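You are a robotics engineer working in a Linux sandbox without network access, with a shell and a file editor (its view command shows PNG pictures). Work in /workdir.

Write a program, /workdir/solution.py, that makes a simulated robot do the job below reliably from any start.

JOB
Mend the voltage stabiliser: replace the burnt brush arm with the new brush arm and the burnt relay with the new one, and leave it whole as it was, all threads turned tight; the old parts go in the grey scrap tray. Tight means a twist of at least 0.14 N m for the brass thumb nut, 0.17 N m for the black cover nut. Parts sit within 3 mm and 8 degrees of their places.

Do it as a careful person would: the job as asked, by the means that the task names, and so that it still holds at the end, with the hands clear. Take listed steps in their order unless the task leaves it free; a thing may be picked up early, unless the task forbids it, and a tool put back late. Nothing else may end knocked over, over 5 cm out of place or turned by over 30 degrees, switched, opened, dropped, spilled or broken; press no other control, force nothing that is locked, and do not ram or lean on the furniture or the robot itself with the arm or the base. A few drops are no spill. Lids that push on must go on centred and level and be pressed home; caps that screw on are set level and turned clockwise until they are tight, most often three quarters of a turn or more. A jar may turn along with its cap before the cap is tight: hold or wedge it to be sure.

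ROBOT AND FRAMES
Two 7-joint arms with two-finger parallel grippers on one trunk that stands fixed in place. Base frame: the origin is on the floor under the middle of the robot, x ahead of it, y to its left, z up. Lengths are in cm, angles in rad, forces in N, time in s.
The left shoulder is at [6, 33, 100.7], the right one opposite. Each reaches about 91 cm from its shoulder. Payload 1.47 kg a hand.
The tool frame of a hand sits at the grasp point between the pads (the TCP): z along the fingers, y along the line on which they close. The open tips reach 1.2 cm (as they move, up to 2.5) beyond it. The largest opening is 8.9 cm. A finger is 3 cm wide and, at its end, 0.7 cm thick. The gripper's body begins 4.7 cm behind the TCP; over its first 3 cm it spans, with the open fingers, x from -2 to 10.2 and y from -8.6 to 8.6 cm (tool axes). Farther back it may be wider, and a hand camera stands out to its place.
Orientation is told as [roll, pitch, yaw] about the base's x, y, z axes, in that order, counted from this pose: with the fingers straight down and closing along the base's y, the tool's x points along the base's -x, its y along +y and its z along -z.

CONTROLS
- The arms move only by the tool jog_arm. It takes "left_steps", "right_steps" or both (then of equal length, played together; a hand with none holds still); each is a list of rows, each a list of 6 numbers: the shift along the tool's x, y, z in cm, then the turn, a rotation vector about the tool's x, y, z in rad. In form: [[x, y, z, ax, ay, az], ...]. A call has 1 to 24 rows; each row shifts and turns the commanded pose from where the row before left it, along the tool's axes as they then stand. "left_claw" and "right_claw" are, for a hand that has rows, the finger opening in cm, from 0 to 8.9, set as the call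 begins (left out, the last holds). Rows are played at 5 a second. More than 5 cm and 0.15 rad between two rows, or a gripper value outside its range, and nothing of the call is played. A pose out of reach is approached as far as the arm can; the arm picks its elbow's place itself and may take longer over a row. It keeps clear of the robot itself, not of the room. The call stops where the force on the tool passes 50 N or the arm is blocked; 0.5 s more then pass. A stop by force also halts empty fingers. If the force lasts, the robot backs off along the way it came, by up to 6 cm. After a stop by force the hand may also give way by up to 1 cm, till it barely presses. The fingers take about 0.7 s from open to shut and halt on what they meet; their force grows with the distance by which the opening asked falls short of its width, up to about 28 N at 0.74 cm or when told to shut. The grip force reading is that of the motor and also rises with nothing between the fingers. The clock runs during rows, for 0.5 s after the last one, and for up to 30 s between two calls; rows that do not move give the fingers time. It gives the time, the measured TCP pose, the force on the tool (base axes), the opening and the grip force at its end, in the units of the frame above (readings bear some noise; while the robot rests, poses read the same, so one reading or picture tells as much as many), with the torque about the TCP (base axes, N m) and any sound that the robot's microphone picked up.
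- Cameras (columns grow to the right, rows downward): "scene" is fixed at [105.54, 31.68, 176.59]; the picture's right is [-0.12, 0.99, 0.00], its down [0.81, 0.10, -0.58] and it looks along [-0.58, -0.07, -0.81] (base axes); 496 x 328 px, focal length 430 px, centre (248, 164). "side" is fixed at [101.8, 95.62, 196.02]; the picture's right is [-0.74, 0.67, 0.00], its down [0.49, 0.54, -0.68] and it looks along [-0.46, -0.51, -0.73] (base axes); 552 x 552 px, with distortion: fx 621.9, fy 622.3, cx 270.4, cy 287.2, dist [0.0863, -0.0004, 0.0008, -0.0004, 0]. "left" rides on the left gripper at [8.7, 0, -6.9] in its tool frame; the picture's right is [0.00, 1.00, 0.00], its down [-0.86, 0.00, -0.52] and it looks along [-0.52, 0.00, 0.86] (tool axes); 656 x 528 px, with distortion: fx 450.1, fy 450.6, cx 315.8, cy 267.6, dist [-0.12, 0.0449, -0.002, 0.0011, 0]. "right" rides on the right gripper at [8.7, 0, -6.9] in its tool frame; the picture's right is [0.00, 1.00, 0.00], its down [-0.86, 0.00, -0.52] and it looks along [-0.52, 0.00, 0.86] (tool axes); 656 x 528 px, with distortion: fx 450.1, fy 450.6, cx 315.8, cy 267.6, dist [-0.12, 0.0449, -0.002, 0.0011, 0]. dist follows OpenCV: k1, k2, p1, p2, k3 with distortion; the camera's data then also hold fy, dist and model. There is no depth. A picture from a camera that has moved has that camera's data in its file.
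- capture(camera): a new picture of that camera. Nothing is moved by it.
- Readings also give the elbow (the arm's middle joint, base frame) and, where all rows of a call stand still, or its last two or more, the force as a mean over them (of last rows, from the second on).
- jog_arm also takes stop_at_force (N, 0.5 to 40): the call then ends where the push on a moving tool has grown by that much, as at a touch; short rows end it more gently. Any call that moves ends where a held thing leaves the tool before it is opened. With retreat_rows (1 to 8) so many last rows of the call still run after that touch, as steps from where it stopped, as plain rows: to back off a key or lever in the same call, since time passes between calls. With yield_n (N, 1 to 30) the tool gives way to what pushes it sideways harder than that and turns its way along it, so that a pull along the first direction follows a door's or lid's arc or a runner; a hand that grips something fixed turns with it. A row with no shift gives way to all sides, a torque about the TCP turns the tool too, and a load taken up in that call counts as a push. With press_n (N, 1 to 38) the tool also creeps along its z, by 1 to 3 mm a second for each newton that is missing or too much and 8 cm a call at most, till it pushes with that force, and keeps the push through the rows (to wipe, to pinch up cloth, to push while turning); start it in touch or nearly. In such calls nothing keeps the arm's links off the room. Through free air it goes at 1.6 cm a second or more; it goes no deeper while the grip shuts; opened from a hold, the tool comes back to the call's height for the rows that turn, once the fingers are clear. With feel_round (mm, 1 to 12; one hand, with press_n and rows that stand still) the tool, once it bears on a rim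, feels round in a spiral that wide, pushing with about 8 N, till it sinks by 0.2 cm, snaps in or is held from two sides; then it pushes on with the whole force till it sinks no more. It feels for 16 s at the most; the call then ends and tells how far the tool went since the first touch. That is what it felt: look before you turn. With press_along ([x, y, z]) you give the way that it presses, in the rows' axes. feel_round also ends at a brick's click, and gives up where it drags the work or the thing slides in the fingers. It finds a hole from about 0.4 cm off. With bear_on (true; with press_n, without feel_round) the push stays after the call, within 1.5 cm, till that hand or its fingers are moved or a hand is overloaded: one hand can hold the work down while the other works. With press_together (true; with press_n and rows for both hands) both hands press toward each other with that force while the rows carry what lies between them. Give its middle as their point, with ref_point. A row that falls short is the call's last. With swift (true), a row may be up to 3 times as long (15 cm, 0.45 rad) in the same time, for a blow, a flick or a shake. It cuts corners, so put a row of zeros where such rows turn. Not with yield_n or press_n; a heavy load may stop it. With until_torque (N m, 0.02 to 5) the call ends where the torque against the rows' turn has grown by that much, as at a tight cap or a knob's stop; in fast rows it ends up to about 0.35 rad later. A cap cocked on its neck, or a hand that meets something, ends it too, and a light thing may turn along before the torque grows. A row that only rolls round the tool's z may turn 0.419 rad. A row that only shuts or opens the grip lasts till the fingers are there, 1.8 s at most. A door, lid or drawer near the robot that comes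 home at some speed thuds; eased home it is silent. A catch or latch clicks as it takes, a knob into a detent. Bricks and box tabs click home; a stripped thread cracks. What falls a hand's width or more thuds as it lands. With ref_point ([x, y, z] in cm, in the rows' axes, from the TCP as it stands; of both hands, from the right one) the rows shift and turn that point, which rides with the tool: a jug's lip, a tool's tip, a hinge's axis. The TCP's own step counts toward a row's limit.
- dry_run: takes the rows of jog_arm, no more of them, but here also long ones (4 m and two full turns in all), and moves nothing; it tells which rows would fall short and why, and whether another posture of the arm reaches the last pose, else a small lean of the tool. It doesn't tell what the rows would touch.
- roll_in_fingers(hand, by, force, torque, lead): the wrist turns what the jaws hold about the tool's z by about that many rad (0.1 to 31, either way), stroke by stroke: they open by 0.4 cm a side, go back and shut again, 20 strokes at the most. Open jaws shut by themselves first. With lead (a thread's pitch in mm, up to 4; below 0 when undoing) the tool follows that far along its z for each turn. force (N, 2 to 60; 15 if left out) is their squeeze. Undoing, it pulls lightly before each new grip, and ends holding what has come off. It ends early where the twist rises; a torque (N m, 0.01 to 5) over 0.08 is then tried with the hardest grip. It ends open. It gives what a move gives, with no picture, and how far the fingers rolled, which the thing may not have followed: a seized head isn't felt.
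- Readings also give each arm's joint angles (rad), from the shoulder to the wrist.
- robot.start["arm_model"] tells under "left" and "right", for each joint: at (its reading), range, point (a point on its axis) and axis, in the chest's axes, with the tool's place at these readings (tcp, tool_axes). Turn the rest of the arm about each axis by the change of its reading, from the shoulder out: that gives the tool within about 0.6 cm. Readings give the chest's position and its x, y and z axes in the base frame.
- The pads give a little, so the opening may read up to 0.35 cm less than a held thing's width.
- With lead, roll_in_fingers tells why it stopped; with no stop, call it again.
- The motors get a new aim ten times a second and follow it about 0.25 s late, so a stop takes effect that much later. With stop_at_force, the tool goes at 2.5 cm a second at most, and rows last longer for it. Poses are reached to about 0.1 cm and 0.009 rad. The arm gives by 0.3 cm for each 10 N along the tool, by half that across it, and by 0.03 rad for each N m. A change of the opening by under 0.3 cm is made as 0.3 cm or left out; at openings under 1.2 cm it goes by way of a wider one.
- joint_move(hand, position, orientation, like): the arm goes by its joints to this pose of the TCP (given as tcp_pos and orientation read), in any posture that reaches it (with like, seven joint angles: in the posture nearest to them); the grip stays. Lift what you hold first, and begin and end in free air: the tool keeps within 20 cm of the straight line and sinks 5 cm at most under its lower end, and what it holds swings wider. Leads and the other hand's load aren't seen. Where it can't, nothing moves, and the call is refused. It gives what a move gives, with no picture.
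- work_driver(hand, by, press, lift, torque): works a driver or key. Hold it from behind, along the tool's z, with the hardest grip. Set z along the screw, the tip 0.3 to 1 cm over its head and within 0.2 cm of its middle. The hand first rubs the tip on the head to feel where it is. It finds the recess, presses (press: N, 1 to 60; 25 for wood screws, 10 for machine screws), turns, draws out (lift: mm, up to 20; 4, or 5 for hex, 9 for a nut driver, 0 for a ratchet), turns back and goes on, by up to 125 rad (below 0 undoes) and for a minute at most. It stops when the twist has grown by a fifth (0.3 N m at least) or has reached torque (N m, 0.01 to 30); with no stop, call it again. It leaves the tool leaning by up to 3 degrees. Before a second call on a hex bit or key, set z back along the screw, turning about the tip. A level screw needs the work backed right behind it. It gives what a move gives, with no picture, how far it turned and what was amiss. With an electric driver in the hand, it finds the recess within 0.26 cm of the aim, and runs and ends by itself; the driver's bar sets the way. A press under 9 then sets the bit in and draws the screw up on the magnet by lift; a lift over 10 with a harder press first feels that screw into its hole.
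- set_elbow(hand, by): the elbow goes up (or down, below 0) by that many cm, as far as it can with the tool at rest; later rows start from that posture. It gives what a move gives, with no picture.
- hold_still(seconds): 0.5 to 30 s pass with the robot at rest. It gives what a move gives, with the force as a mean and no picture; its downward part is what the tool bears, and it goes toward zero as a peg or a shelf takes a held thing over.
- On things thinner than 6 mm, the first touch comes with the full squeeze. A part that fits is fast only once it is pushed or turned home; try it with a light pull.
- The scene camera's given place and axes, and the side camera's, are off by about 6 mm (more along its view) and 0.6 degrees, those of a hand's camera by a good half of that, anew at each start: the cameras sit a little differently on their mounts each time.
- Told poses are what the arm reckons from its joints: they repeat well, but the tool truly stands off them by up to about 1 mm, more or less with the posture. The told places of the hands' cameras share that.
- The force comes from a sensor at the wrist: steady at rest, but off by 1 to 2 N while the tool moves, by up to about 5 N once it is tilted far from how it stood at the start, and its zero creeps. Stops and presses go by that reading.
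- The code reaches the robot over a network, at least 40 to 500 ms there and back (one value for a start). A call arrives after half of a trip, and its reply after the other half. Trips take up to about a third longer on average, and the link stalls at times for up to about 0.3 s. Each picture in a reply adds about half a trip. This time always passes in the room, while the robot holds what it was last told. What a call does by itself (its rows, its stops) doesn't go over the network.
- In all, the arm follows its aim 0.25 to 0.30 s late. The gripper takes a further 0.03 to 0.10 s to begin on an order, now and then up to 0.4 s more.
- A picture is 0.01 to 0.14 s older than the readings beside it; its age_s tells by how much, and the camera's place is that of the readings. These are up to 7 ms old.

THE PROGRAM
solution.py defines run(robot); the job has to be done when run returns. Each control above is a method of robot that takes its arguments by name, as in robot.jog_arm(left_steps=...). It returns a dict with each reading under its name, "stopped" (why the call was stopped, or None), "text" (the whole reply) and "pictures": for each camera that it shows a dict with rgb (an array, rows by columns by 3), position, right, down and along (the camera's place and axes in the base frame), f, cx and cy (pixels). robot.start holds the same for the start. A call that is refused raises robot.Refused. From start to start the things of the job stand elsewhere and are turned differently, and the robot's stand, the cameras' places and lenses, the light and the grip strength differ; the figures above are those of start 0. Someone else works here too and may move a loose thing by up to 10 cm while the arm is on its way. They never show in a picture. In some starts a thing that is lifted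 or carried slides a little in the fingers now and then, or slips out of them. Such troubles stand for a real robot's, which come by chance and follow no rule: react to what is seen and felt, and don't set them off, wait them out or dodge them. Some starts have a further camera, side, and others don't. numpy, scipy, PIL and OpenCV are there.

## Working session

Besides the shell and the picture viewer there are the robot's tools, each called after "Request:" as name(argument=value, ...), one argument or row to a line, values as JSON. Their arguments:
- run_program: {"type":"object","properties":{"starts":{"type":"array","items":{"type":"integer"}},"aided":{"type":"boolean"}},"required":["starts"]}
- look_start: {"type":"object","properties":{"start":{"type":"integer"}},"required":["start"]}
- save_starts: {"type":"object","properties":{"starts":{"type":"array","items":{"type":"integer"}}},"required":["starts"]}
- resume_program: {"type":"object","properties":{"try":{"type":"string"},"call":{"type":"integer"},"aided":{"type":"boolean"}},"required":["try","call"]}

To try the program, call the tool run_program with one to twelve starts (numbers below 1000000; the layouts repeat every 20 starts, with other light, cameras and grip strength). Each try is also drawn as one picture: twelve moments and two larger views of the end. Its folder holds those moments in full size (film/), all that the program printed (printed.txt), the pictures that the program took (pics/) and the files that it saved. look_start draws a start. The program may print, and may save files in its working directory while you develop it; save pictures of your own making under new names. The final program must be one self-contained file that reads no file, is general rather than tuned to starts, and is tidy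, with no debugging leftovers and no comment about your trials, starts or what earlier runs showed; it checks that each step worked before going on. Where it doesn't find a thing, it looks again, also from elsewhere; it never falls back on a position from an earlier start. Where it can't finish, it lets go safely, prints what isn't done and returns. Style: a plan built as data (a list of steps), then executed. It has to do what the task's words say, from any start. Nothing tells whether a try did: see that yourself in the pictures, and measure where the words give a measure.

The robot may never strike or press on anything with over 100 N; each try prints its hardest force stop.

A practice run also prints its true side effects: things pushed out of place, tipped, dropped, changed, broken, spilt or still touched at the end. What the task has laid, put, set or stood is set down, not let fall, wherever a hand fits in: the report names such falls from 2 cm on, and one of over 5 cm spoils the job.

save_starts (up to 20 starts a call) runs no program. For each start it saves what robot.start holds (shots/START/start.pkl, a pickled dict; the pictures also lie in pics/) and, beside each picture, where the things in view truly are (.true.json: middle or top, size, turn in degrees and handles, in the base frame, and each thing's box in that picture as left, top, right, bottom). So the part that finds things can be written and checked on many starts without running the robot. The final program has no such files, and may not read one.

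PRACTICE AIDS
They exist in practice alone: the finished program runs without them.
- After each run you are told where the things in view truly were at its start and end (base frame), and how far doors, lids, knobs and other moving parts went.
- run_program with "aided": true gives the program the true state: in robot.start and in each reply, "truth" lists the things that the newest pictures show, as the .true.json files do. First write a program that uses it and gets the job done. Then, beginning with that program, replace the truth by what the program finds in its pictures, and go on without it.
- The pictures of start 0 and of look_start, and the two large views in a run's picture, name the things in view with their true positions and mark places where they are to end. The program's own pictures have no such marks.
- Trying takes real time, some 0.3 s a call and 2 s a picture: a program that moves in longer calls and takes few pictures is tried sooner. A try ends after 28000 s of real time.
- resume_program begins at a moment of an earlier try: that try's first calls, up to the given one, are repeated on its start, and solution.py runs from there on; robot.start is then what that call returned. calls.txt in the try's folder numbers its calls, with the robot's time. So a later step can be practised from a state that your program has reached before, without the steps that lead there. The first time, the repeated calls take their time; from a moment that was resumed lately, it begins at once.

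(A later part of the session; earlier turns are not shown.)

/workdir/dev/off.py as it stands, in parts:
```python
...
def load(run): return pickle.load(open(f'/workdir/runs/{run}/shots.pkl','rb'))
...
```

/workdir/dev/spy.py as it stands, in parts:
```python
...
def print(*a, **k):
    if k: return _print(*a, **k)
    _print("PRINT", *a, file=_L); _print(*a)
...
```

```bash
cd /workdir && sed -n 1841,2269p solution.py
```

```text
                    roll = -side * np.pi / 2 * (1 if bearing < 90 else -1)
                    R = leaning(chassis.yaw + side * np.radians(bearing) + np.pi, tilt, roll)
                    lowest = min((R @ [0, y, tip_reach(0)] for y in (-0.6, 0.6)), key=lambda p: p[2])
                    pose = Pose(chassis @ [along, side * 5.85, WALL_TOP] - lowest, R)
                    ease = min(hand.linkage.ease(pose), hand.linkage.ease(pose.raised(9)), 0.6)
                    found.append((worth * ease * (1 if side < 0 else 0.25), side, pose))
        found = sorted((f for f in found if f[0] > 0), key=lambda f: -f[0])
        if not found:
            raise Trouble("the right hand cannot reach the chassis")
        return found[2 * (self.failed_holds // 2) % len(found)][1:]

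    def stand_by(self, pose):
        """Takes the left hand aside from a pose, to leave room for the right one."""
        self.travel(pose.shifted([0, 14, 0]).at_height(self.level + 20))

    def hold_down(self, pose):
        hand = self.right
        self.holding_down = True
        hand.claw(0)
        hand.swing(pose.raised(9))
        hand.move(pose.raised(1.5), pace=2.0)
        hand.settle(pose.raised(1.5))
        hand.tare()
        if not hand.feel(pose.raised(-0.8), 4) or abs(hand.pose.p[2] - pose.p[2]) > 0.6:
            raise Trouble("the right hand missed the chassis")
        hand.bear(30)

    def release_chassis(self):
        hand = self.right
        if self.holding_down:
            hand.relax()
            hand.move(hand.pose.raised(10), pace=1.5)
            hand.swing(self.rest(hand))
            self.holding_down = False

    def unplug(self, name):
        """Pulls a relay out of its socket while the right hand holds the chassis down."""
        hand = self.hand
        side, pose = self.hold_pose()
        grip = grip_from_above(SHAPES[name], 1.0, side * np.pi / 2)._replace(width=2.8, opening=3.8)
        self.at[name] = self.seat(name)
        self.stand_by(self.at[name] @ grip.pose)
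        self.failed_holds += 1
        self.hold_down(pose)
        self.travel((self.at[name] @ grip.pose).raised(12), grip.opening)
        self.reach(name, grip)
        hand.tare()
        start = hand.pose.p[2]
        self.shut_on(name, grip)
        self.keep(name, grip)
        for _ in range(12):
            hand.jog([hand.rise(0.15)] * 2 + [STILL] * 3)
            if hand.pose.p[2] > start + 1.1 and hand.push[2] > -3:
                self.fitted.discard(name)
                hand.move(hand.pose.raised(8), pace=2.0)
                self.stand_by(hand.pose)
                return self.release_chassis()
            if hand.push[2] < -41:
                break
        raise Trouble(f"the {name} does not come out")

    def fetch(self, name):
        """Gets a part into the hand, off its seat or from wherever it lies."""
        if self.held == name:
            return
        self.find(name, STROKE - 0.6 if name in TWISTS and name in self.fitted else None)
        if name in self.fitted and name in TWISTS:
            return self.unscrew(name)
        if name in self.fitted and SEATS[name] is RELAY_SEAT:
            return self.unplug(name)
        self.take(name, self.any_grips(name, 1)[0])

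    def take_off(self, name):
        """Takes a part off the stabiliser and sets it on the bench."""
        self.fetch(name)
        self.park()

    def scrap_pose(self):
        """The tool's pose that lays the part in the hand on a free part of the scrap tray's floor."""
        hand, relief, tray, shape = self.hand, self.relief(), self.at["scrap tray"], SHAPES[self.held]
        bearing, found = hand.linkage.bearing(tray.p), []
        for tilt in np.radians([0, 12, 24, 36, 46, 55, 63]):
            for twist in (0, np.pi / 2, -np.pi / 2):
                axes = leaning(bearing, tilt, np.pi + twist)
                for shift in lattice(3, 1.0):
                    tool, _ = self.landing(self.held, self.grip, self.grasp, axes, tray @ shift, relief)
                    part = tray.inverse() @ tool @ self.grasp @ shape.points
                    spare = (SHAPES["scrap tray"].high - np.abs(part))[:, :2].min()
                    if spare > 1.2 and part[:, 2].min() < 2.1 and hand.overreach(tool.raised(5)) <= 0.6:
                        crowding = max(3 - length(shift), 0) * 0.15 + max(2.2 - spare, 0)
                        found.append((tilt + 0.2 * abs(twist) + part[:, 2].min() + crowding, tool))
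        for _, tool in sorted(found, key=lambda f: f[0]):
            if hand.linkage.ease(tool) > 0.1:
                return tool
        raise Trouble("there is no way into the scrap tray")

    def in_scrap_tray(self, name):
        return (np.abs(self.at["scrap tray"].inverse() @ self.middle(name)) < [6, 5, 3.5]).all()

    def check_scrapped(self, name):
        """Looks whether a part that has been let go lies in the scrap tray."""
        shape, floor = SHAPES[name], self.at["scrap tray"] @ lattice(5, 0.4, (1.0, 1.4, 2.4))
        views = [self.screened(name, self.look_at(self.middle(name), 14))]
        pose, grade = hunt(views, shape, blobs(views, shape, floor, 4))
        if grade >= GOOD:
            self.at[name] = pose
        if grade < GOOD or not self.in_scrap_tray(name):
            self.locate(name)
        if not self.in_scrap_tray(name):
            raise Trouble(f"the {name} has not stayed in the scrap tray")

    def scrap(self, name):
        """Lays a burnt part in the scrap tray, unless it has come to lie where no hand fits in there."""
        try:
            self.fetch(name)
        except NoGrip:
            if not self.in_scrap_tray(name):
                raise
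            return self.work_with(self.left)
        self.check_grasp(self.hand.view())
        self.find("scrap tray", 0.0)
        self.descend(self.scrap_pose().raised(4))
        last = self.at["scrap tray"]
        if not self.sight("scrap tray", self.look(), 13) or self.at["scrap tray"].away(last) > 0.6:
            self.find("scrap tray", 0.0)
        self.set_down(self.scrap_pose())
        self.check_scrapped(name)
        self.work_with(self.left)

    # ---- putting parts in

    def seating(self, name, grip, grasp, relief, care):
        """The tool's pose that has a part on its seat, if there is room for the hand."""
        turns = np.arange(0, 2 * np.pi, np.pi / 6) if SHAPES[name].period == 0 else [0.0]
        tools = sorted((self.seat(name).turned(turn) @ grasp.inverse() for turn in turns), key=self.strain)
        return next((tool for tool in tools if self.fits(tool, grip, relief, care)), None)

    def seat_grip(self, name, part, worst):
        """The best grip with which an upright part can be taken from a pose and seated, if there is one."""
        relief, seats = self.relief(without=name), [self.seat(name)] * bool(SHAPES[name].period)
        options = self.choices(name, part, *seats, worst=worst) if part.tilt < 0.3 or name == "cover" else ()
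        return next((grip for grip in options if self.seating(name, grip, grip.pose.inverse(), relief, 1.0)), None)

    def fetch_for_seat(self, name):
        """Gets a part into the hand in a grip with which it can be seated, and gives the tool's pose for that."""
        for _ in range(8):
            if self.held != name:
                self.find(name)
            if self.held == name or name in self.fitted:
                self.fetch(name)
                relief = self.relief()
                planned = self.seating(name, self.grip, self.grasp, relief, 0.7)
                planned = planned or self.seating(name, self.grip, self.grasp, relief, 0.0)
                if planned:
                    return planned
                self.park()
                continue
            grip = self.seat_grip(name, self.at[name], 4.4)
            if grip:
                self.take(name, grip)
            else:
                self.stand_up(name)
        raise Trouble(f"the {name} cannot be held the right way")

    def present(self, name):
        """Brings a part to just above its seat. Gives the tool's pose with the part seated."""
        hand, entry = self.hand, 8.8 if name == "cover" else SEATS[name].entry
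        if not self.held and "cover" not in self.astray and self.at["cover"].away(self.at["chassis"]) > 15:
            self.find("chassis")
        elif not self.held and name != "cover":
            self.find("cover")
        planned = self.fetch_for_seat(name)
        seated = self.seat(name).inverse() @ planned @ self.grasp
        self.travel(planned.raised(entry + 1.4))
        if name != "cover" and not self.sight(self.casing(), self.look(), 13):
            self.find("chassis")
        self.descend((self.seat(name) @ seated @ self.grasp.inverse()).raised(entry + 1.4))
        view = hand.view()
        self.check_grasp(view)
        if name != "cover":
            self.sight(self.casing(), view.hide(view.tool @ self.grasp @ SHAPES[name].points))
        goal = self.seat(name) @ seated @ self.grasp.inverse()
        hand.tare()
        if hand.feel(goal.raised(entry + 0.5), 4, 0.3):
            self.doubts += 1
            raise Trouble(f"the {name} meets something above its seat")
        hand.settle(goal.raised(entry + 0.5))
        return goal

    def thread_on(self, goal, depth):
        """Lowers a part over its studs, feeling round where it catches. Tells whether it got to within a depth."""
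        hand = self.hand
        for _ in range(3):
            hand.feel(hand.pose.at_height(goal.p[2] - 0.4), 3.5, 0.12 if hand.pose.p[2] < goal.p[2] + 3 else 0.25)
            for options in ({}, {"feel_round": 4}):
                caught = hand.pose.p[2]
                if caught - goal.p[2] < depth:
                    return hand.pose.away(goal) < 0.6
                hand.press(7, 0.4 if options else 1, **options)
                if hand.pose.p[2] < caught - 0.3:
                    break
            else:
                return False
            hand.ease_off()
        return hand.pose.p[2] - goal.p[2] < depth and hand.pose.away(goal) < 0.6

    def leave_fitted(self, name):
        self.let_go()
        self.fitted.add(name)
        self.at[name] = self.seat(name)

    def proud(self, name):
        """How much higher a fitted part stands than it does when home, as the finger tips feel it."""
        top = self.seat(name) @ (SHAPES[name].high * UP)
        return self.touch(top, self.seat(name).yaw) - top[2]

    def put_on(self, name):
        """Puts the cover over its studs, or the brush arm over its stud and pin."""
        hand = self.hand
        goal = self.present(name)
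        if not self.thread_on(goal, 0.35 if name == "cover" else 1.2):
            raise Trouble(f"the {name} does not go over its stud")
        hub = hand.pose @ self.grasp
        for turn in (0.07, -0.07, 0.14, -0.14, None):
            if hand.pose.p[2] - goal.p[2] < 0.35:
                return self.leave_fitted(name)
            if turn is None:
                raise Trouble(f"the {name} does not go over its pin")
            hand.move((hub.turned(turn) @ self.grasp.inverse()).raised(0.3))
            hand.feel(hand.pose.at_height(goal.p[2] - 0.4), 4)

    def screw_on(self, name):
        """Puts a nut on its stud and turns it tight."""
        hand = self.hand
        if name in self.fitted:
            self.locate(name)
        if name not in self.fitted:
            goal = self.present(name)
            if not self.thread_on(goal, SEATS[name].entry - 0.3):
                raise Trouble(f"the {name} does not go over its stud")
            self.leave_fitted(name)
            hand.move(hand.pose.raised(2.5))
        grip = self.nut_grip(name, -STROKE)
        self.reach(name, grip._replace(pose=grip.pose.raised(0.4)))
        for stroke in range(10):
            if stroke:
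                self.wind_back(name, grip, -STROKE, max(0.45 - 0.08 * stroke, 0.05))
            self.shut_on(name, grip)
            hand.jog([hand.rise(-0.1)] * (stroke == 0))
            risen = hand.roll(STROKE - hand.twist, PITCH, until_torque=0.12)
            hand.claw(grip.opening)
            if risen and stroke > 2:
                break
        self.wind_back(name, grip, 0.0, 0.05)
        for _ in range(3):
            reply = self.robot.roll_in_fingers(hand="left", by=12, force=28, torque=TWISTS[name], lead=10 * PITCH)
            if "torque asked" in (hand.read(reply) or ""):
                break
            self.wind_back(name, grip, 0.0, 0.05)
        else:
            self.take_off(name)
            self.astray.add(name)
            raise Trouble(f"the {name} does not get tight")
        if self.proud(name) > 0.25:
            self.fetch(name)
            raise Trouble(f"the {name} is tight before it is down")

    def plug_in(self, name):
        """Puts a relay's blades into the socket and presses it home."""
        hand = self.hand
        if name in self.fitted and not self.held:
            self.find(name)
        else:
            goal = self.present(name)
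            hand.feel(goal.raised(-0.4), 3, 0.1)
            touched = hand.pose.p[2]
            for reach in (2, 4, 4):
                hand.press(8, 0.4, feel_round=reach)
                entered = hand.pose.p[2] < max(touched - 0.1, goal.p[2] + 0.58)
                hand.ease_off()
                if entered:
                    break
            else:
                raise Trouble(f"the {name} does not find its slots")
            hand.bear(36, touched - 0.9)
            hand.relax()
            hand.ease_off()
            if not hand.feel(hand.pose.raised(0.8), 4, 0.08):
                raise Trouble(f"the {name} is not held by its socket")
            self.leave_fitted(name)
        if self.proud(name) > 0.15:
            hand.tare()
            hand.bear(40)
            hand.relax()
            if self.proud(name) > 0.22:
                self.fetch(name)
                raise Trouble(f"the {name} is not home")

    # ---- the stabiliser as a whole

    def slide(self, goal):
        """Draws the closed stabiliser over the bench by its handle."""
        hand, grip = self.hand, next(self.choices("cover", self.at["cover"], worst=1), HANDLES[0])
        self.reach("cover", grip)
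        self.shut_on("cover", grip)
        start = hand.pose
        hand.jog([hand.rise(0.3), STILL])
        hand.feel(start.shifted((goal.p - self.at["cover"].p) * [1, 1, 0]).raised(0.3), 32, 0.3)
        hand.jog([hand.rise(-0.3), STILL])
        hand.claw(grip.opening)
        self.update("cover", self.at["cover"].shifted((hand.pose.p - start.p) * [1, 1, 0]))
        self.find("cover")
        if self.at["cover"].away(goal) > 1:
            raise Trouble("the stabiliser did not slide to its place")

    def make_room(self):
        """Draws the stabiliser within reach if it is not, and chooses a place for its cover."""
        hand = self.hand
        self.find("cover")
        cover = self.at["cover"]
        tools = [pointing_down(*(cover @ p)) for p in ([7, 4, 16], [-7, -4, 16], [0, 0, 24])]
        shift = max((hand.within_reach(tool).p - tool.p for tool in tools), key=length)
        if shift.any():
            self.home = self.home or cover
            self.slide(cover.shifted(shift + 0.7 * unit(shift)))
        self.choose_cover_place()

    def choose_cover_place(self):
        places = self.free_places("cover", block((-8.6, 8.6), (-6.1, 6.1), (0,), 2))
        if not places:
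            raise Trouble("there is no free place for the cover")
        self.reserved["cover"] = places[0]

    def put_back(self):
        if self.home:
            self.find("cover")
            self.slide(self.home)

    def recover(self, needed=None):
        """Frees both hands after a trouble, but for a part that is still needed, and notes one that has slipped."""
        hand, name = self.hand, self.held
        width, hand.load = hand.load, 0.0
        hand.relax()
        hand.jog([STILL] * 3)
        if name and (hand.opening < 0.4 or name in self.fitted):
            self.held = None
            if name not in self.fitted:
                self.at[name] = hand.pose @ self.grasp
                self.astray.add(name)
            hand.claw(self.grip.opening)
        elif name:
            hand.load = hand.opening
            self.grip = self.grip._replace(width=width)
        if hand.feel(hand.within_reach(hand.pose.raised(3)), 15, 0.5) and self.held:
            self.let_go()
            self.astray.add(name)
            hand.feel(hand.within_reach(hand.pose.raised(3)), 15, 0.5)
        if self.holding_down:
            self.stand_by(hand.pose)
            self.release_chassis()
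        if hand.swivel > 0.9:
            self.straighten()
        if hand.wary and self.held:
            self.sight(self.casing(), self.look_at(self.aim(self.casing()), 22), 13)
        self.doubts += 1
        if self.held and (name != needed or self.doubts > 1 or hand is self.right):
            self.park()
            self.astray.add(name)
        self.work_with(self.left)

    def withdraw(self):
        """Takes the empty hand away from the bench."""
        if self.held:
            self.park()
        self.travel(self.rest(self.hand), 8.9)


PLAN = [
    ("survey",),
    ("calibrate",),
    ("find_spares",),
    ("make_room",),
    ("take_off", "first cover nut"),
    ("take_off", "second cover nut"),
    ("take_off", "cover"),
    ("inspect",),
    ("take_off", "brass nut"),
    ("scrap", "burnt arm"),
    ("put_on", "new arm"),
    ("screw_on", "brass nut"),
    ("scrap", "burnt relay"),
    ("plug_in", "new relay"),
    ("put_on", "cover"),
    ("screw_on", "first cover nut"),
    ("screw_on", "second cover nut"),
    ("put_back",),
    ("withdraw",),
]
TRIES = 8


def attempt(job, step, *names):
    """Runs a step until it works. Gives None, or the last trouble."""
    trouble = None
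    for _ in range(TRIES):
        try:
            if trouble:
                print(f"Trying again, because {trouble}.")
                job.recover(*names)
            if isinstance(trouble, NoGrip):
                job.clear_round(trouble.part)
            getattr(job, step)(*names)
            job.left.wary = job.right.wary = False
            return None
        except Exception as caught:
            trouble = caught
    return trouble


def run(robot):
    job = Job(robot)
    for index, step in enumerate(PLAN):
        trouble = attempt(job, *step)
        if trouble:
            print(f"Stopped: {trouble}. Not done:", "; ".join(" ".join(s).replace("_", " ") for s in PLAN[index:]))
            attempt(job, "recover")
            attempt(job, "withdraw")
            return
    print("The stabiliser is mended and closed.")
```

```bash
cd /workdir && cp solution.py old/final_056.py && md5sum solution.py
```

```text
1b57042c31122c405cbbbbb12d95318d  solution.py
```

Request:
run_program(
  starts=[501,502,503,505,507,510,512,514,515,516],
  aided=false,
)

```text
start 501: the program ran to its end; ended at 1195 s after 691 calls; force stops 1, the hardest at 50 N; side effects: none; picture: runs/056_start501/film.png
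truly, at the start (base frame, cm): voltage stabiliser middle [62.2, 39.0, 81.1], turned -134.0 degrees; new brush arm middle [59.8, 5.3, 77.6], turned -90.0 degrees; red steel cover middle [62.2, 39.0, 82.4], turned -134.0 degrees; new relay middle [65.8, 5.5, 78.9], turned -90.0 degrees; black cover nut middle [60.1, 31.2, 85.8], turned -134.0 degrees; black cover nut middle [64.2, 46.8, 85.8], turned -134.0 degrees; scrap top [68.7, -13.1, 76.4], turned -114.0 degrees; green spares tray middle [62.8, 5.5, 76.8], turned -90.0 degrees
truly, at the end (base frame, cm): voltage stabiliser middle [62.0, 39.0, 81.1], turned -135.0 degrees; new brush arm middle [63.1, 39.5, 81.8], turned -135.0 degrees; red steel cover middle [61.9, 39.0, 82.4], turned -135.0 degrees; new relay middle [58.1, 36.1, 80.6], turned -133.0 degrees; black cover nut middle [59.9, 31.2, 85.8], turned -165.0 degrees; black cover nut middle [64.1, 46.8, 85.8], turned 142.0 degrees; burnt brush arm middle [68.2, -16.4, 77.0], turned 144.0 degrees; burnt relay middle [66.8, -9.7, 77.4], turned -112.0 degrees; scrap top [68.7, -13.1, 76.4], turned -114.0 degrees
truly, parts that move: nipper handle turns from 0 (shut) to 30 (open) degrees: 29.8 at the start, 29.8 to 29.8 on the way, 29.8 at the end; tweezer leaf turns from 0 (shut) to 3 (open) degrees: 3.2 at the start, 3.2 to 3.2 on the way, 3.2 at the end; iron temperature wheel turns from -125 (shut) to 125 (open) degrees: 25 at the start, 25 to 25 on the way, 25 at the end
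Trying again, because the part slipped from the fingers.
The stabiliser is mended and closed.

start 502: the program ran to its end; ended at 1424 s after 722 calls; force stops 0; side effects: none; picture: runs/056_start502/film.png
truly, at the start (base frame, cm): voltage stabiliser middle [51.7, 10.1, 81.1], turned -20.0 degrees; new brush arm middle [50.2, -11.5, 77.6], turned -83.0 degrees; red steel cover middle [51.7, 10.1, 82.4], turned -20.0 degrees; new relay middle [56.1, -10.7, 78.9], turned -83.0 degrees; black cover nut middle [59.7, 11.5, 85.8], turned -20.0 degrees; black cover nut middle [43.8, 8.7, 85.8], turned -20.0 degrees; scrap top [56.7, -27.1, 76.4], turned -97.0 degrees; green spares tray middle [53.1, -11.0, 76.8], turned -83.0 degrees
truly, at the end (base frame, cm): voltage stabiliser middle [51.7, 10.2, 81.1], turned -19.0 degrees; new brush arm middle [50.9, 11.0, 81.8], turned -19.0 degrees; red steel cover middle [51.7, 10.1, 82.4], turned -19.0 degrees; new relay middle [56.0, 7.9, 80.6], turned -20.0 degrees; black cover nut middle [59.6, 11.7, 85.8], turned -76.0 degrees; black cover nut middle [43.8, 8.7, 85.8], turned 37.0 degrees; burnt brush arm middle [56.2, -28.8, 77.0], turned -50.0 degrees; burnt relay middle [57.1, -24.2, 77.4], turned -140.0 degrees; scrap top [56.7, -27.1, 76.4], turned -97.0 degrees
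truly, parts that move: iron temperature wheel turns from -125 (shut) to 125 (open) degrees: 25 at the start, 25 to 25 on the way, 25 at the end; nipper handle turns from 0 (shut) to 30 (open) degrees: 29.8 at the start, 29.8 to 29.8 on the way, 29.8 at the end; tweezer leaf turns from 0 (shut) to 3 (open) degrees: 3.2 at the start, 3.2 to 3.2 on the way, 3.2 at the end
The stabiliser is mended and closed.

start 503: the program ran to its end; ended at 1413 s after 725 calls; force stops 0; side effects: none; picture: runs/056_start503/film.png
truly, at the start (base frame, cm): voltage stabiliser middle [51.3, 30.6, 81.1], turned -104.0 degrees; new brush arm middle [51.3, -3.2, 77.6], turned -72.0 degrees; red steel cover middle [51.3, 30.6, 82.4], turned -104.0 degrees; new relay middle [57.0, -1.2, 78.9], turned -72.0 degrees; black cover nut middle [53.5, 22.9, 85.8], turned -104.0 degrees; black cover nut middle [49.1, 38.4, 85.8], turned -104.0 degrees; scrap top [59.5, -19.5, 76.4], turned -70.0 degrees; green spares tray middle [54.1, -2.1, 76.8], turned -72.0 degrees
truly, at the end (base frame, cm): voltage stabiliser middle [51.3, 30.6, 81.1], turned -103.0 degrees; new brush arm middle [51.9, 31.5, 81.8], turned -103.0 degrees; red steel cover middle [51.3, 30.7, 82.4], turned -104.0 degrees; new relay middle [49.4, 26.1, 80.5], turned -104.0 degrees; black cover nut middle [53.5, 22.9, 85.8], turned -72.0 degrees; black cover nut middle [49.0, 38.4, 85.8], turned 18.0 degrees; burnt brush arm middle [60.4, -18.3, 77.0], turned 135.0 degrees; burnt relay middle [59.5, -22.0, 78.4], turned 136.0 degrees; scrap top [59.5, -19.5, 76.4], turned -70.0 degrees
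truly, parts that move: iron temperature wheel turns from -125 (shut) to 125 (open) degrees: 25 at the start, 25 to 25 on the way, 25 at the end; nipper handle turns from 0 (shut) to 30 (open) degrees: 29.8 at the start, 29.8 to 29.8 on the way, 29.8 at the end; tweezer leaf turns from 0 (shut) to 3 (open) degrees: 3.2 at the start, 3.2 to 3.2 on the way, 3.2 at the end
Trying again, because the part slipped from the fingers.
The stabiliser is mended and closed.

start 505: the program ran to its end; ended at 2038 s after 1003 calls; force stops 0; side effects: vs relay old on the floor; picture: runs/056_start505/film.png
truly, at the start (base frame, cm): voltage stabiliser middle [62.5, 21.3, 81.1], turned -94.0 degrees; new brush arm middle [62.2, -10.0, 77.6], turned -107.0 degrees; red steel cover middle [62.5, 21.3, 82.4], turned -94.0 degrees; new relay middle [68.0, -11.6, 78.9], turned -106.0 degrees; black cover nut middle [66.1, 14.1, 85.8], turned -94.0 degrees; black cover nut middle [59.0, 28.6, 85.8], turned -94.0 degrees; scrap top [65.3, -30.9, 76.4], turned -81.0 degrees
truly, at the end (base frame, cm): voltage stabiliser middle [62.5, 21.3, 81.1], turned -94.0 degrees; new brush arm middle [63.0, 22.3, 81.8], turned -94.0 degrees; red steel cover middle [63.0, 48.1, 81.6], turned -94.0 degrees; new relay middle [68.0, -11.6, 78.9], turned -106.0 degrees; brass thumb nut middle [63.1, 23.9, 83.3], turned -134.0 degrees; black cover nut middle [50.9, 34.1, 76.8], turned -131.0 degrees; black cover nut middle [56.9, 4.1, 76.8], turned -105.0 degrees; burnt brush arm middle [65.8, -29.3, 77.0], turned -46.0 degrees; scrap top [65.3, -30.9, 76.4], turned -81.0 degrees
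truly, parts that move: nipper handle turns from 0 (shut) to 30 (open) degrees: 29.8 at the start, 29.8 to 29.8 on the way, 29.8 at the end; iron temperature wheel turns from -125 (shut) to 125 (open) degrees: 25 at the start, 25 to 25 on the way, 25 at the end; tweezer leaf turns from 0 (shut) to 3 (open) degrees: 3.2 at the start, 3.2 to 3.2 on the way, 3.2 at the end; bench outlet switch turns from -12 (shut) to 12 (open) degrees: -12 at the start, -12 to -12 on the way, -12 at the end
Trying again, because the brass nut is no longer where it was.
Trying again, because the part slipped from the fingers.
Trying again, because the burnt relay is not to be seen.
Trying again, because the burnt relay is not to be seen.
Trying again, because the burnt relay is not to be seen.
Trying again, because the burnt relay is not to be seen.
Trying again, because the burnt relay is not to be seen.
Trying again, because the burnt relay is not to be seen.
Stopped: the burnt relay is not to be seen. Not done: scrap burnt relay; plug in new relay; put on cover; screw on first cover nut; screw on second cover nut; put back; withdraw

start 507: the program ran to its end; ended at 1226 s after 704 calls; force stops 0; side effects: none; picture: runs/056_start507/film.png
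truly, at the start (base frame, cm): voltage stabiliser middle [56.5, 15.9, 81.1], turned -91.0 degrees; new brush arm middle [58.5, -3.9, 77.6], turned -96.0 degrees; red steel cover middle [56.5, 15.9, 82.4], turned -91.0 degrees; new relay middle [64.5, -4.4, 78.9], turned -96.0 degrees; black cover nut middle [60.3, 8.8, 85.8], turned -91.0 degrees; black cover nut middle [52.6, 23.0, 85.8], turned -91.0 degrees; scrap top [49.2, -23.1, 76.4], turned -65.0 degrees; grey scrap tray middle [49.2, -23.1, 77.4], turned -65.0 degrees; green spares tray middle [61.5, -4.1, 76.8], turned -96.0 degrees
truly, at the end (base frame, cm): voltage stabiliser middle [56.5, 15.9, 81.1], turned -91.0 degrees; new brush arm middle [56.9, 16.9, 81.8], turned -92.0 degrees; red steel cover middle [56.5, 15.9, 82.4], turned -91.0 degrees; new relay middle [55.6, 11.1, 80.6], turned -91.0 degrees; black cover nut middle [60.3, 8.8, 85.8], turned -158.0 degrees; black cover nut middle [52.6, 23.0, 85.8], turned -55.0 degrees; burnt brush arm middle [49.6, -21.7, 77.0], turned -53.0 degrees; burnt relay middle [46.9, -23.0, 78.4], turned -53.0 degrees; scrap top [49.2, -23.1, 76.4], turned -65.0 degrees
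truly, parts that move: iron temperature wheel turns from -125 (shut) to 125 (open) degrees: 25 at the start, 25 to 25 on the way, 25 at the end; nipper handle turns from 0 (shut) to 30 (open) degrees: 29.8 at the start, 29.8 to 29.8 on the way, 29.8 at the end; tweezer leaf turns from 0 (shut) to 3 (open) degrees: 3.2 at the start, 3.2 to 3.2 on the way, 3.2 at the end
The stabiliser is mended and closed.

start 510: the program ran to its end; ended at 1205 s after 687 calls; force stops 0; side effects: none; picture: runs/056_start510/film.png
truly, at the start (base frame, cm): voltage stabiliser middle [56.3, 23.2, 81.1], turned -112.0 degrees; new brush arm middle [60.7, 1.6, 77.6], turned -87.0 degrees; red steel cover middle [56.3, 23.2, 82.4], turned -112.0 degrees; new relay middle [66.7, 2.1, 78.9], turned -87.0 degrees; black cover nut middle [57.3, 15.2, 85.8], turned -112.0 degrees; black cover nut middle [55.2, 31.2, 85.8], turned -112.0 degrees; scrap top [59.9, -15.3, 76.4], turned -74.0 degrees; green spares tray middle [63.7, 2.0, 76.8], turned -87.0 degrees; grey scrap tray middle [59.9, -15.3, 77.4], turned -74.0 degrees
truly, at the end (base frame, cm): voltage stabiliser middle [56.2, 23.2, 81.1], turned -112.0 degrees; new brush arm middle [57.0, 24.1, 81.8], turned -113.0 degrees; red steel cover middle [56.3, 23.2, 82.4], turned -113.0 degrees; new relay middle [53.7, 19.1, 80.6], turned -114.0 degrees; black cover nut middle [57.3, 15.2, 85.8], turned -149.0 degrees; black cover nut middle [55.2, 31.2, 85.8], turned -84.0 degrees; burnt brush arm middle [57.3, -12.6, 77.0], turned 134.0 degrees; burnt relay middle [60.2, -15.7, 77.9], turned -132.0 degrees; scrap top [59.9, -15.3, 76.4], turned -74.0 degrees
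truly, parts that move: nipper handle turns from 0 (shut) to 30 (open) degrees: 29.8 at the start, 29.8 to 29.8 on the way, 29.8 at the end
The stabiliser is mended and closed.

start 512: the program ran to its end; ended at 2036 s after 840 calls; force stops 0; side effects: none; picture: runs/056_start512/film.png
truly, at the start (base frame, cm): voltage stabiliser middle [46.1, 22.1, 81.1], turned -93.0 degrees; new brush arm middle [53.7, -10.0, 77.6], turned -99.0 degrees; red steel cover middle [46.1, 22.1, 82.4], turned -93.0 degrees; new relay middle [59.7, -10.8, 78.9], turned -99.0 degrees; black cover nut middle [49.7, 14.9, 85.8], turned -93.0 degrees; black cover nut middle [42.6, 29.3, 85.8], turned -93.0 degrees; scrap top [45.6, -26.5, 76.4], turned -99.0 degrees; green spares tray middle [56.7, -10.3, 76.8], turned -99.0 degrees; grey scrap tray middle [45.6, -26.5, 77.4], turned -99.0 degrees
truly, at the end (base frame, cm): voltage stabiliser middle [46.1, 22.1, 81.1], turned -93.0 degrees; new brush arm middle [46.6, 23.1, 81.8], turned -94.0 degrees; red steel cover middle [46.2, 22.2, 82.4], turned -93.0 degrees; new relay middle [45.1, 17.4, 80.6], turned -93.0 degrees; black cover nut middle [49.7, 14.9, 85.8], turned -79.0 degrees; black cover nut middle [42.6, 29.3, 85.8], turned 146.0 degrees; burnt brush arm middle [46.8, -24.4, 77.0], turned -57.0 degrees; burnt relay middle [43.2, -26.0, 77.4], turned -155.0 degrees; scrap top [45.6, -26.5, 76.4], turned -99.0 degrees; grey scrap tray middle [45.6, -26.5, 77.4], turned -99.0 degrees
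truly, parts that move: iron temperature wheel turns from -125 (shut) to 125 (open) degrees: 25 at the start, 25 to 25 on the way, 25 at the end; nipper handle turns from 0 (shut) to 30 (open) degrees: 29.8 at the start, 29.8 to 29.8 on the way, 29.8 at the end; tweezer leaf turns from 0 (shut) to 3 (open) degrees: 3.2 at the start, 3.2 to 3.2 on the way, 3.2 at the end
Trying again, because the part slipped from the fingers.
The stabiliser is mended and closed.

start 514: the program ran to its end; ended at 1507 s after 694 calls; force stops 0; side effects: none; picture: runs/056_start514/film.png
truly, at the start (base frame, cm): voltage stabiliser middle [55.0, 25.0, 81.1], turned -78.0 degrees; new brush arm middle [48.9, -4.1, 77.6], turned -97.0 degrees; red steel cover middle [55.0, 25.0, 82.4], turned -78.0 degrees; new relay middle [54.9, -4.7, 78.9], turned -97.0 degrees; black cover nut middle [60.4, 19.0, 85.8], turned -78.0 degrees; black cover nut middle [49.6, 31.0, 85.8], turned -78.0 degrees; scrap top [49.3, -24.0, 76.4], turned -128.0 degrees; large screwdriver middle [86.0, 33.5, 77.1], turned -15.0 degrees; green spares tray middle [51.9, -4.3, 76.8], turned -97.0 degrees; iron temperature wheel middle [77.4, 59.6, 77.9], turned to 25.0 degrees (shut -125.0, open 125.0); soldering iron cord middle [77.1, 28.5, 76.7]
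truly, at the end (base frame, cm): voltage stabiliser middle [55.0, 25.0, 81.1], turned -78.0 degrees; new brush arm middle [55.2, 26.0, 81.8], turned -78.0 degrees; red steel cover middle [55.0, 24.9, 82.4], turned -78.0 degrees; new relay middle [55.2, 20.1, 80.5], turned -78.0 degrees; black cover nut middle [60.4, 19.0, 85.8], turned -132.0 degrees; black cover nut middle [49.6, 30.9, 85.8], turned -21.0 degrees; burnt brush arm middle [50.7, -22.5, 77.0], turned -53.0 degrees; burnt relay middle [46.5, -24.4, 78.4], turned -143.0 degrees; scrap top [49.3, -24.0, 76.4], turned -128.0 degrees
truly, parts that move: iron temperature wheel turns from -125 (shut) to 125 (open) degrees: 25 at the start, 25 to 25 on the way, 25 at the end; nipper handle turns from 0 (shut) to 30 (open) degrees: 29.8 at the start, 29.8 to 29.8 on the way, 29.8 at the end; tweezer leaf turns from 0 (shut) to 3 (open) degrees: 3.2 at the start, 3.2 to 3.2 on the way, 3.2 at the end
The stabiliser is mended and closed.

start 515: the program ran to its end; ended at 1357 s after 707 calls; force stops 0; side effects: none; picture: runs/056_start515/film.png
truly, at the start (base frame, cm): voltage stabiliser middle [46.1, 20.1, 81.1], turned -95.0 degrees; new brush arm middle [57.8, 1.9, 77.6], turned -95.0 degrees; red steel cover middle [46.1, 20.1, 82.4], turned -95.0 degrees; new relay middle [63.8, 1.5, 78.9], turned -95.0 degrees; black cover nut middle [49.5, 12.7, 85.8], turned -95.0 degrees; black cover nut middle [42.8, 27.4, 85.8], turned -95.0 degrees; scrap top [54.4, -15.4, 76.4], turned -97.0 degrees; grey scrap tray middle [54.4, -15.4, 77.4], turned -97.0 degrees; green spares tray middle [60.8, 1.8, 76.8], turned -95.0 degrees
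truly, at the end (base frame, cm): voltage stabiliser middle [46.1, 20.0, 81.1], turned -95.0 degrees; new brush arm middle [46.6, 21.0, 81.8], turned -94.0 degrees; red steel cover middle [46.1, 20.0, 82.4], turned -95.0 degrees; new relay middle [44.9, 15.3, 80.5], turned -95.0 degrees; black cover nut middle [49.5, 12.7, 85.8], turned -70.0 degrees; black cover nut middle [42.7, 27.3, 85.8], turned -94.0 degrees; burnt brush arm middle [53.9, -17.2, 77.0], turned -45.0 degrees; burnt relay middle [55.9, -13.6, 78.4], turned -135.0 degrees; scrap top [54.4, -15.4, 76.4], turned -97.0 degrees
truly, parts that move: bench outlet switch turns from -12 (shut) to 12 (open) degrees: -12 at the start, -12 to -12 on the way, -12 at the end; nipper handle turns from 0 (shut) to 30 (open) degrees: 29.8 at the start, 29.8 to 29.8 on the way, 29.8 at the end
Trying again, because the cover is no longer where it was.
The stabiliser is mended and closed.

start 516: the program ran to its end; ended at 1206 s after 693 calls; force stops 0; side effects: none; picture: runs/056_start516/film.png
truly, at the start (base frame, cm): voltage stabiliser middle [56.5, 20.0, 81.1], turned -113.0 degrees; new brush arm middle [58.2, 1.1, 77.6], turned -103.0 degrees; red steel cover middle [56.5, 20.0, 82.4], turned -113.0 degrees; new relay middle [64.0, -0.2, 78.9], turned -103.0 degrees; black cover nut middle [57.4, 12.0, 85.8], turned -113.0 degrees; black cover nut middle [55.6, 28.0, 85.8], turned -113.0 degrees; scrap top [50.6, -17.4, 76.4], turned -97.0 degrees; grey scrap tray middle [50.6, -17.4, 77.4], turned -97.0 degrees
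truly, at the end (base frame, cm): voltage stabiliser middle [56.5, 20.0, 81.1], turned -114.0 degrees; new brush arm middle [57.3, 20.9, 81.8], turned -114.0 degrees; red steel cover middle [56.5, 20.1, 82.4], turned -113.0 degrees; new relay middle [53.8, 15.9, 80.6], turned -114.0 degrees; black cover nut middle [57.3, 12.0, 85.8], turned -170.0 degrees; black cover nut middle [55.6, 28.0, 85.8], turned -109.0 degrees; burnt brush arm middle [50.5, -19.4, 77.0], turned 132.0 degrees; burnt relay middle [52.1, -15.6, 78.4], turned -138.0 degrees; scrap top [50.6, -17.4, 76.4], turned -97.0 degrees
truly, parts that move: iron temperature wheel turns from -125 (shut) to 125 (open) degrees: 25 at the start, 25 to 25 on the way, 25 at the end; nipper handle turns from 0 (shut) to 30 (open) degrees: 29.8 at the start, 29.8 to 29.8 on the way, 29.8 at the end
The stabiliser is mended and closed.
```

```bash
cd /workdir && md5sum solution.py && ls runs/056_start505 && cat runs/056_start505/printed.txt | head -20; wc -l runs/056_start505/calls.txt; head -3 runs/056_start505/calls.txt | cut -c1-300; grep -n -i -E "left the tool|thud|force" runs/056_start505/calls.txt | cut -c1-200 | head -20; echo; grep -n -i -E "left the tool|thud|passed|50 N" runs/056_start501/calls.txt | cut -c1-250 | head
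```

```text
1b57042c31122c405cbbbbb12d95318d  solution.py
calls.txt
film
film.png
pics
printed.txt
solution.py
Trying again, because the brass nut is no longer where it was.
Trying again, because the part slipped from the fingers.
Trying again, because the burnt relay is not to be seen.
Trying again, because the burnt relay is not to be seen.
Trying again, because the burnt relay is not to be seen.
Trying again, because the burnt relay is not to be seen.
Trying again, because the burnt relay is not to be seen.
Trying again, because the burnt relay is not to be seen.
Stopped: the burnt relay is not to be seen. Not done: scrap burnt relay; plug in new relay; put on cover; screw on first cover nut; screw on second cover nut; put back; withdraw
1003 runs/056_start505/calls.txt
1 1.2 s joint_move
2 1.3 s capture
3 6.7 s jog_arm
```

View /workdir/runs/056_start505/film.png

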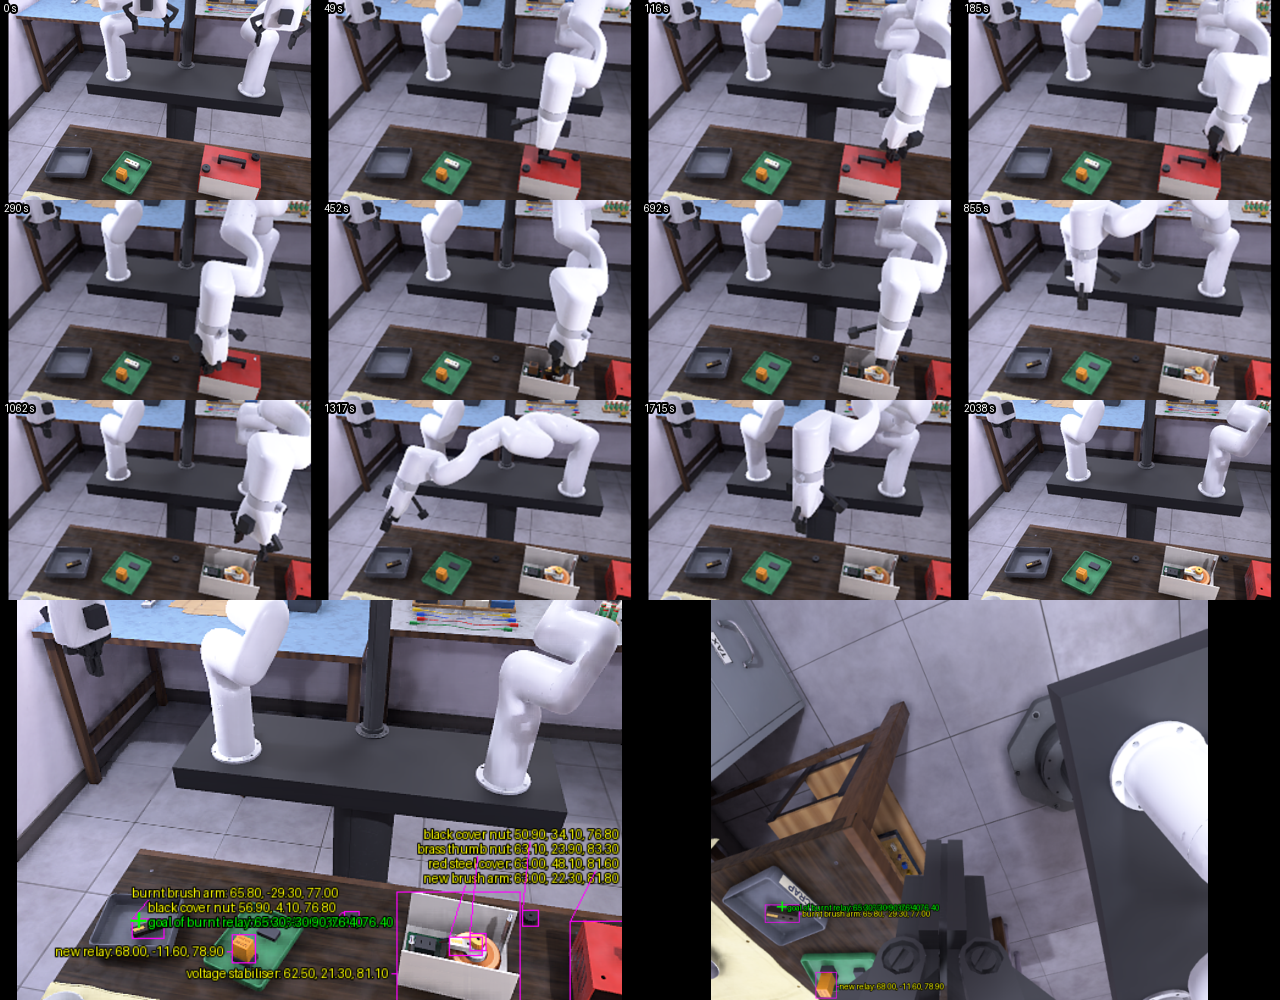

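```bash
cd /workdir && awk '$2>770 && $2<870' runs/056_start505/calls.txt | cut -c1-160 | tail -50; ls runs/056_start505/pics | head -400 | tr '\n' ' ' | cut -c1-1500; echo; ls runs/056_start505/film; echo; awk 'NF>4' runs/056_start501/calls.txt | cut -c1-200 | head -20
```

```text
457 774.1 s joint_move
458 774.1 s capture
459 777.0 s jog_arm
460 779.0 s jog_arm
461 780.2 s jog_arm
462 782.2 s jog_arm
463 783.4 s jog_arm
464 783.4 s capture
465 787.3 s jog_arm
466 787.3 s capture
467 792.8 s jog_arm
468 794.6 s jog_arm
469 794.6 s capture
470 798.8 s jog_arm
471 798.8 s capture
472 802.6 s jog_arm
473 802.7 s capture
474 806.6 s jog_arm
475 806.6 s capture
476 811.1 s jog_arm
477 811.1 s capture
478 815.0 s jog_arm
479 815.0 s capture
480 820.5 s jog_arm
481 822.3 s jog_arm
482 822.4 s capture
483 826.5 s jog_arm
484 826.5 s capture
485 830.4 s jog_arm
486 830.5 s capture
487 835.9 s jog_arm
488 837.7 s jog_arm
489 837.8 s capture
490 844.2 s jog_arm
491 844.2 s capture
492 848.1 s jog_arm
493 848.1 s capture
494 853.6 s jog_arm
495 855.4 s jog_arm
496 855.5 s capture
497 860.9 s jog_arm
498 860.9 s capture
499 864.8 s jog_arm
500 864.8 s capture
000_left.json 000_left.png 000_right.json 000_right.png 000_scene.json 000_scene.png 000_side.json 000_side.png 002_right.json 002_right.png 008_left.json 008_left.png 012_left.json 012_left.png 015_left.json 015_left.png 016_scene.json 016_scene.png 019_left.json 019_left.png 032_left.json 032_left.png 034_left.json 034_left.png 037_left.json 037_left.png 039_left.json 039_left.png 042_left.json 042_left.png 044_left.json 044_left.png 047_left.json 047_left.png 049_left.json 049_left.png 052_left.json 052_left.png 055_left.json 055_left.png 059_left.json 059_left.png 062_left.json 062_left.png 1001_left.json 1001_left.png 1004_left.json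 1004_left.png 1006_left.json 1006_left.png 1008_left.json 1008_left.png 1011_left.json 1011_left.png 1013_left.json 1013_left.png 1015_left.json 1015_left.png 1019_left.json 1019_left.png 1021_left.json 1021_left.png 1023_left.json 1023_left.png 1026_left.json 1026_left.png 1028_left.json 1028_left.png 1030_left.json 1030_left.png 1033_left.json 1033_left.png 1035_left.json 1035_left.png 1037_left.json 1037_left.png 1039_left.json 1039_left.png 1041_left.json 1041_left.png 1043_left.json 1043_left.png 1046_left.json 1046_left.png 1048_left.json 1048_left.png 1050_left.json 1050_left.png 1053_left.json 1053_left.png 1056_left.json 1056_left.png 1058_left.json 1058_left.png 1062_left.json 1062_left.png 1064_left.json 1064_left.png 1066_left.json 1066_left.png 1068_left.json 1068_left.png 129_left.json 129_left.png 142_left.json 142_left.png 146

00_0s.png
01_49s.png
02_116s.png
03_185s.png
04_290s.png
05_452s.png
06_692s.png
07_855s.png
08_1062s.png
09_1317s.png
10_1715s.png
11_2038s.png
```

View /workdir/runs/056_start501/film.png

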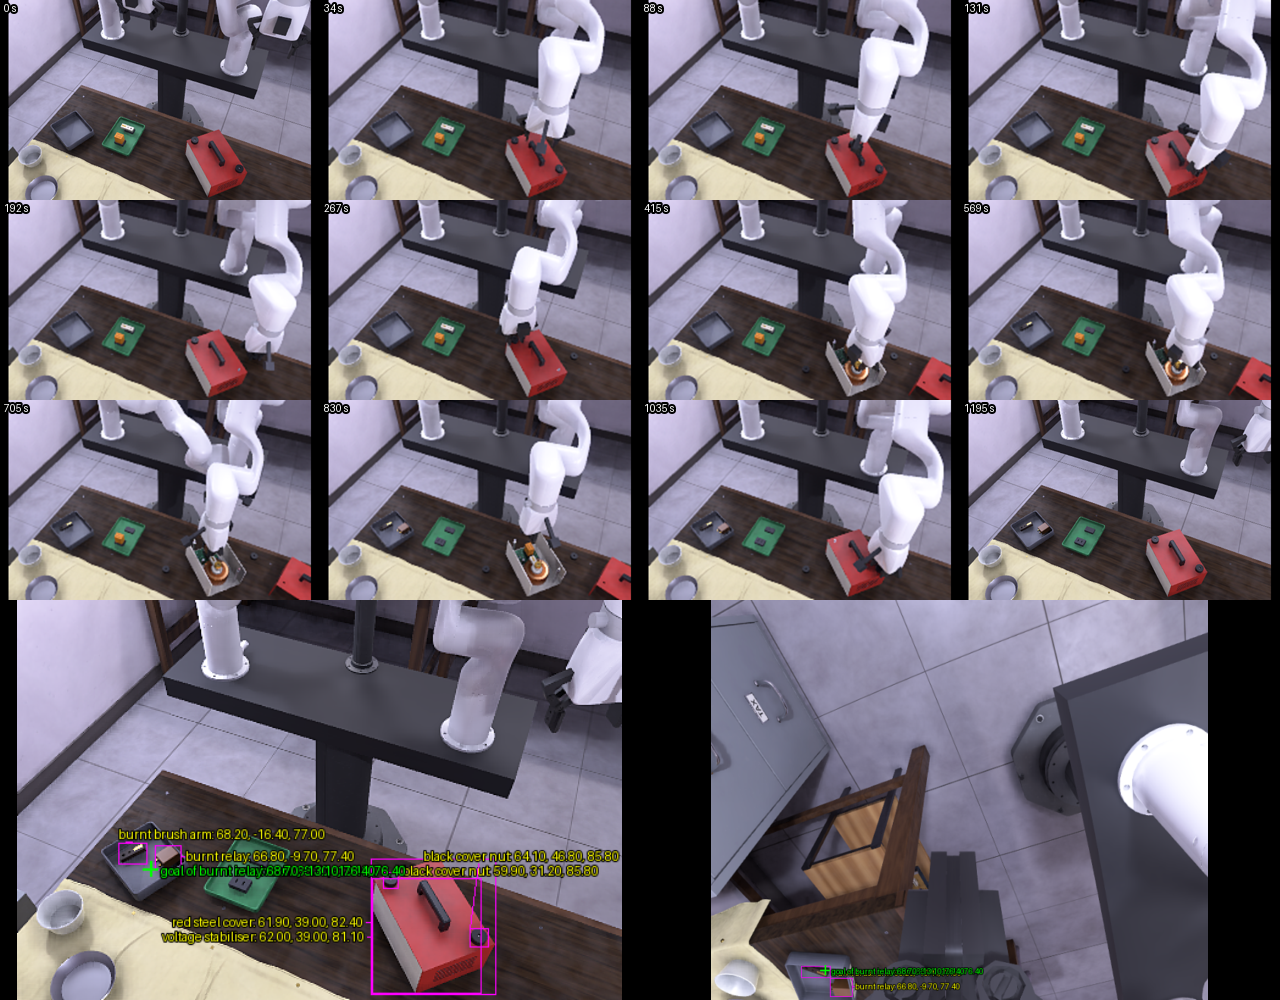

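```bash
cd /workdir && python - <<'E'
import json,glob,os,re
import numpy as np
from PIL import Image
fs=sorted(glob.glob('runs/056_start505/pics/*_left.json'),key=lambda f:int(os.path.basename(f).split('_')[0]))
calls=[l.split() for l in open('runs/056_start505/calls.txt')]
caps=[c for c in calls if c[3]=='capture']
alls=sorted([f for f in glob.glob('runs/056_start505/pics/*.json') if not os.path.basename(f).startswith('000')],key=lambda f:int(os.path.basename(f).split('_')[0]))
print(len(caps),len(alls))
sel=[]
for c,f in zip(caps,alls):
    if 735<float(c[1])<812:
        d=json.load(open(f)); 
        R=np.array([d['right'],d['down'],d['along']]).T
        import cv2
        L=cv2.Rodrigues(np.array([0,-0.5433,0.]))[0]@cv2.Rodrigues(np.array([0,0,np.pi/2]))[0]
        T=R@L.T; p=np.array(d['position'])-T@np.array([8.7,0,-6.9])
        print(c[0],c[1],os.path.basename(f),'tcp',p.round(1)); sel.append(f[:-5]+'.png')
ims=[Image.open(f).resize((492,396)) for f in sel[-8:-2]]
W=Image.new('RGB',(492*3,396*2))
for i,m in enumerate(ims): W.paste(m,((i%3)*492,(i//3)*396))
W.save('/tmp/s505.png'); print([os.path.basename(f) for f in sel[-8:-2]])
E
cut -d' ' -f4- runs/056_start501/calls.txt | sort | uniq -c
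```

```text
291 291
437 743.5 487_left.json tcp [61.4 16.4 86. ]
445 751.6 495_left.json tcp [61.4 16.5 82.8]
458 774.1 509_left.json tcp [61.4 30.6 95.9]
464 783.4 515_left.json tcp [61.2  1.5 98.9]
466 787.3 517_left.json tcp [61.3  1.3 99. ]
469 794.6 520_left.json tcp [61.3  1.3 99. ]
471 798.8 522_left.json tcp [ 71.4 -10.8  86.6]
473 802.7 524_left.json tcp [ 71.4 -10.7  86.2]
475 806.6 526_left.json tcp [ 71.5 -10.8  86.5]
477 811.1 529_left.json tcp [61.3  1.3 99. ]
['509_left.png', '515_left.png', '517_left.png', '520_left.png', '522_left.png', '524_left.png']
     89 capture
    595 jog_arm
      4 joint_move
      3 roll_in_fingers
```

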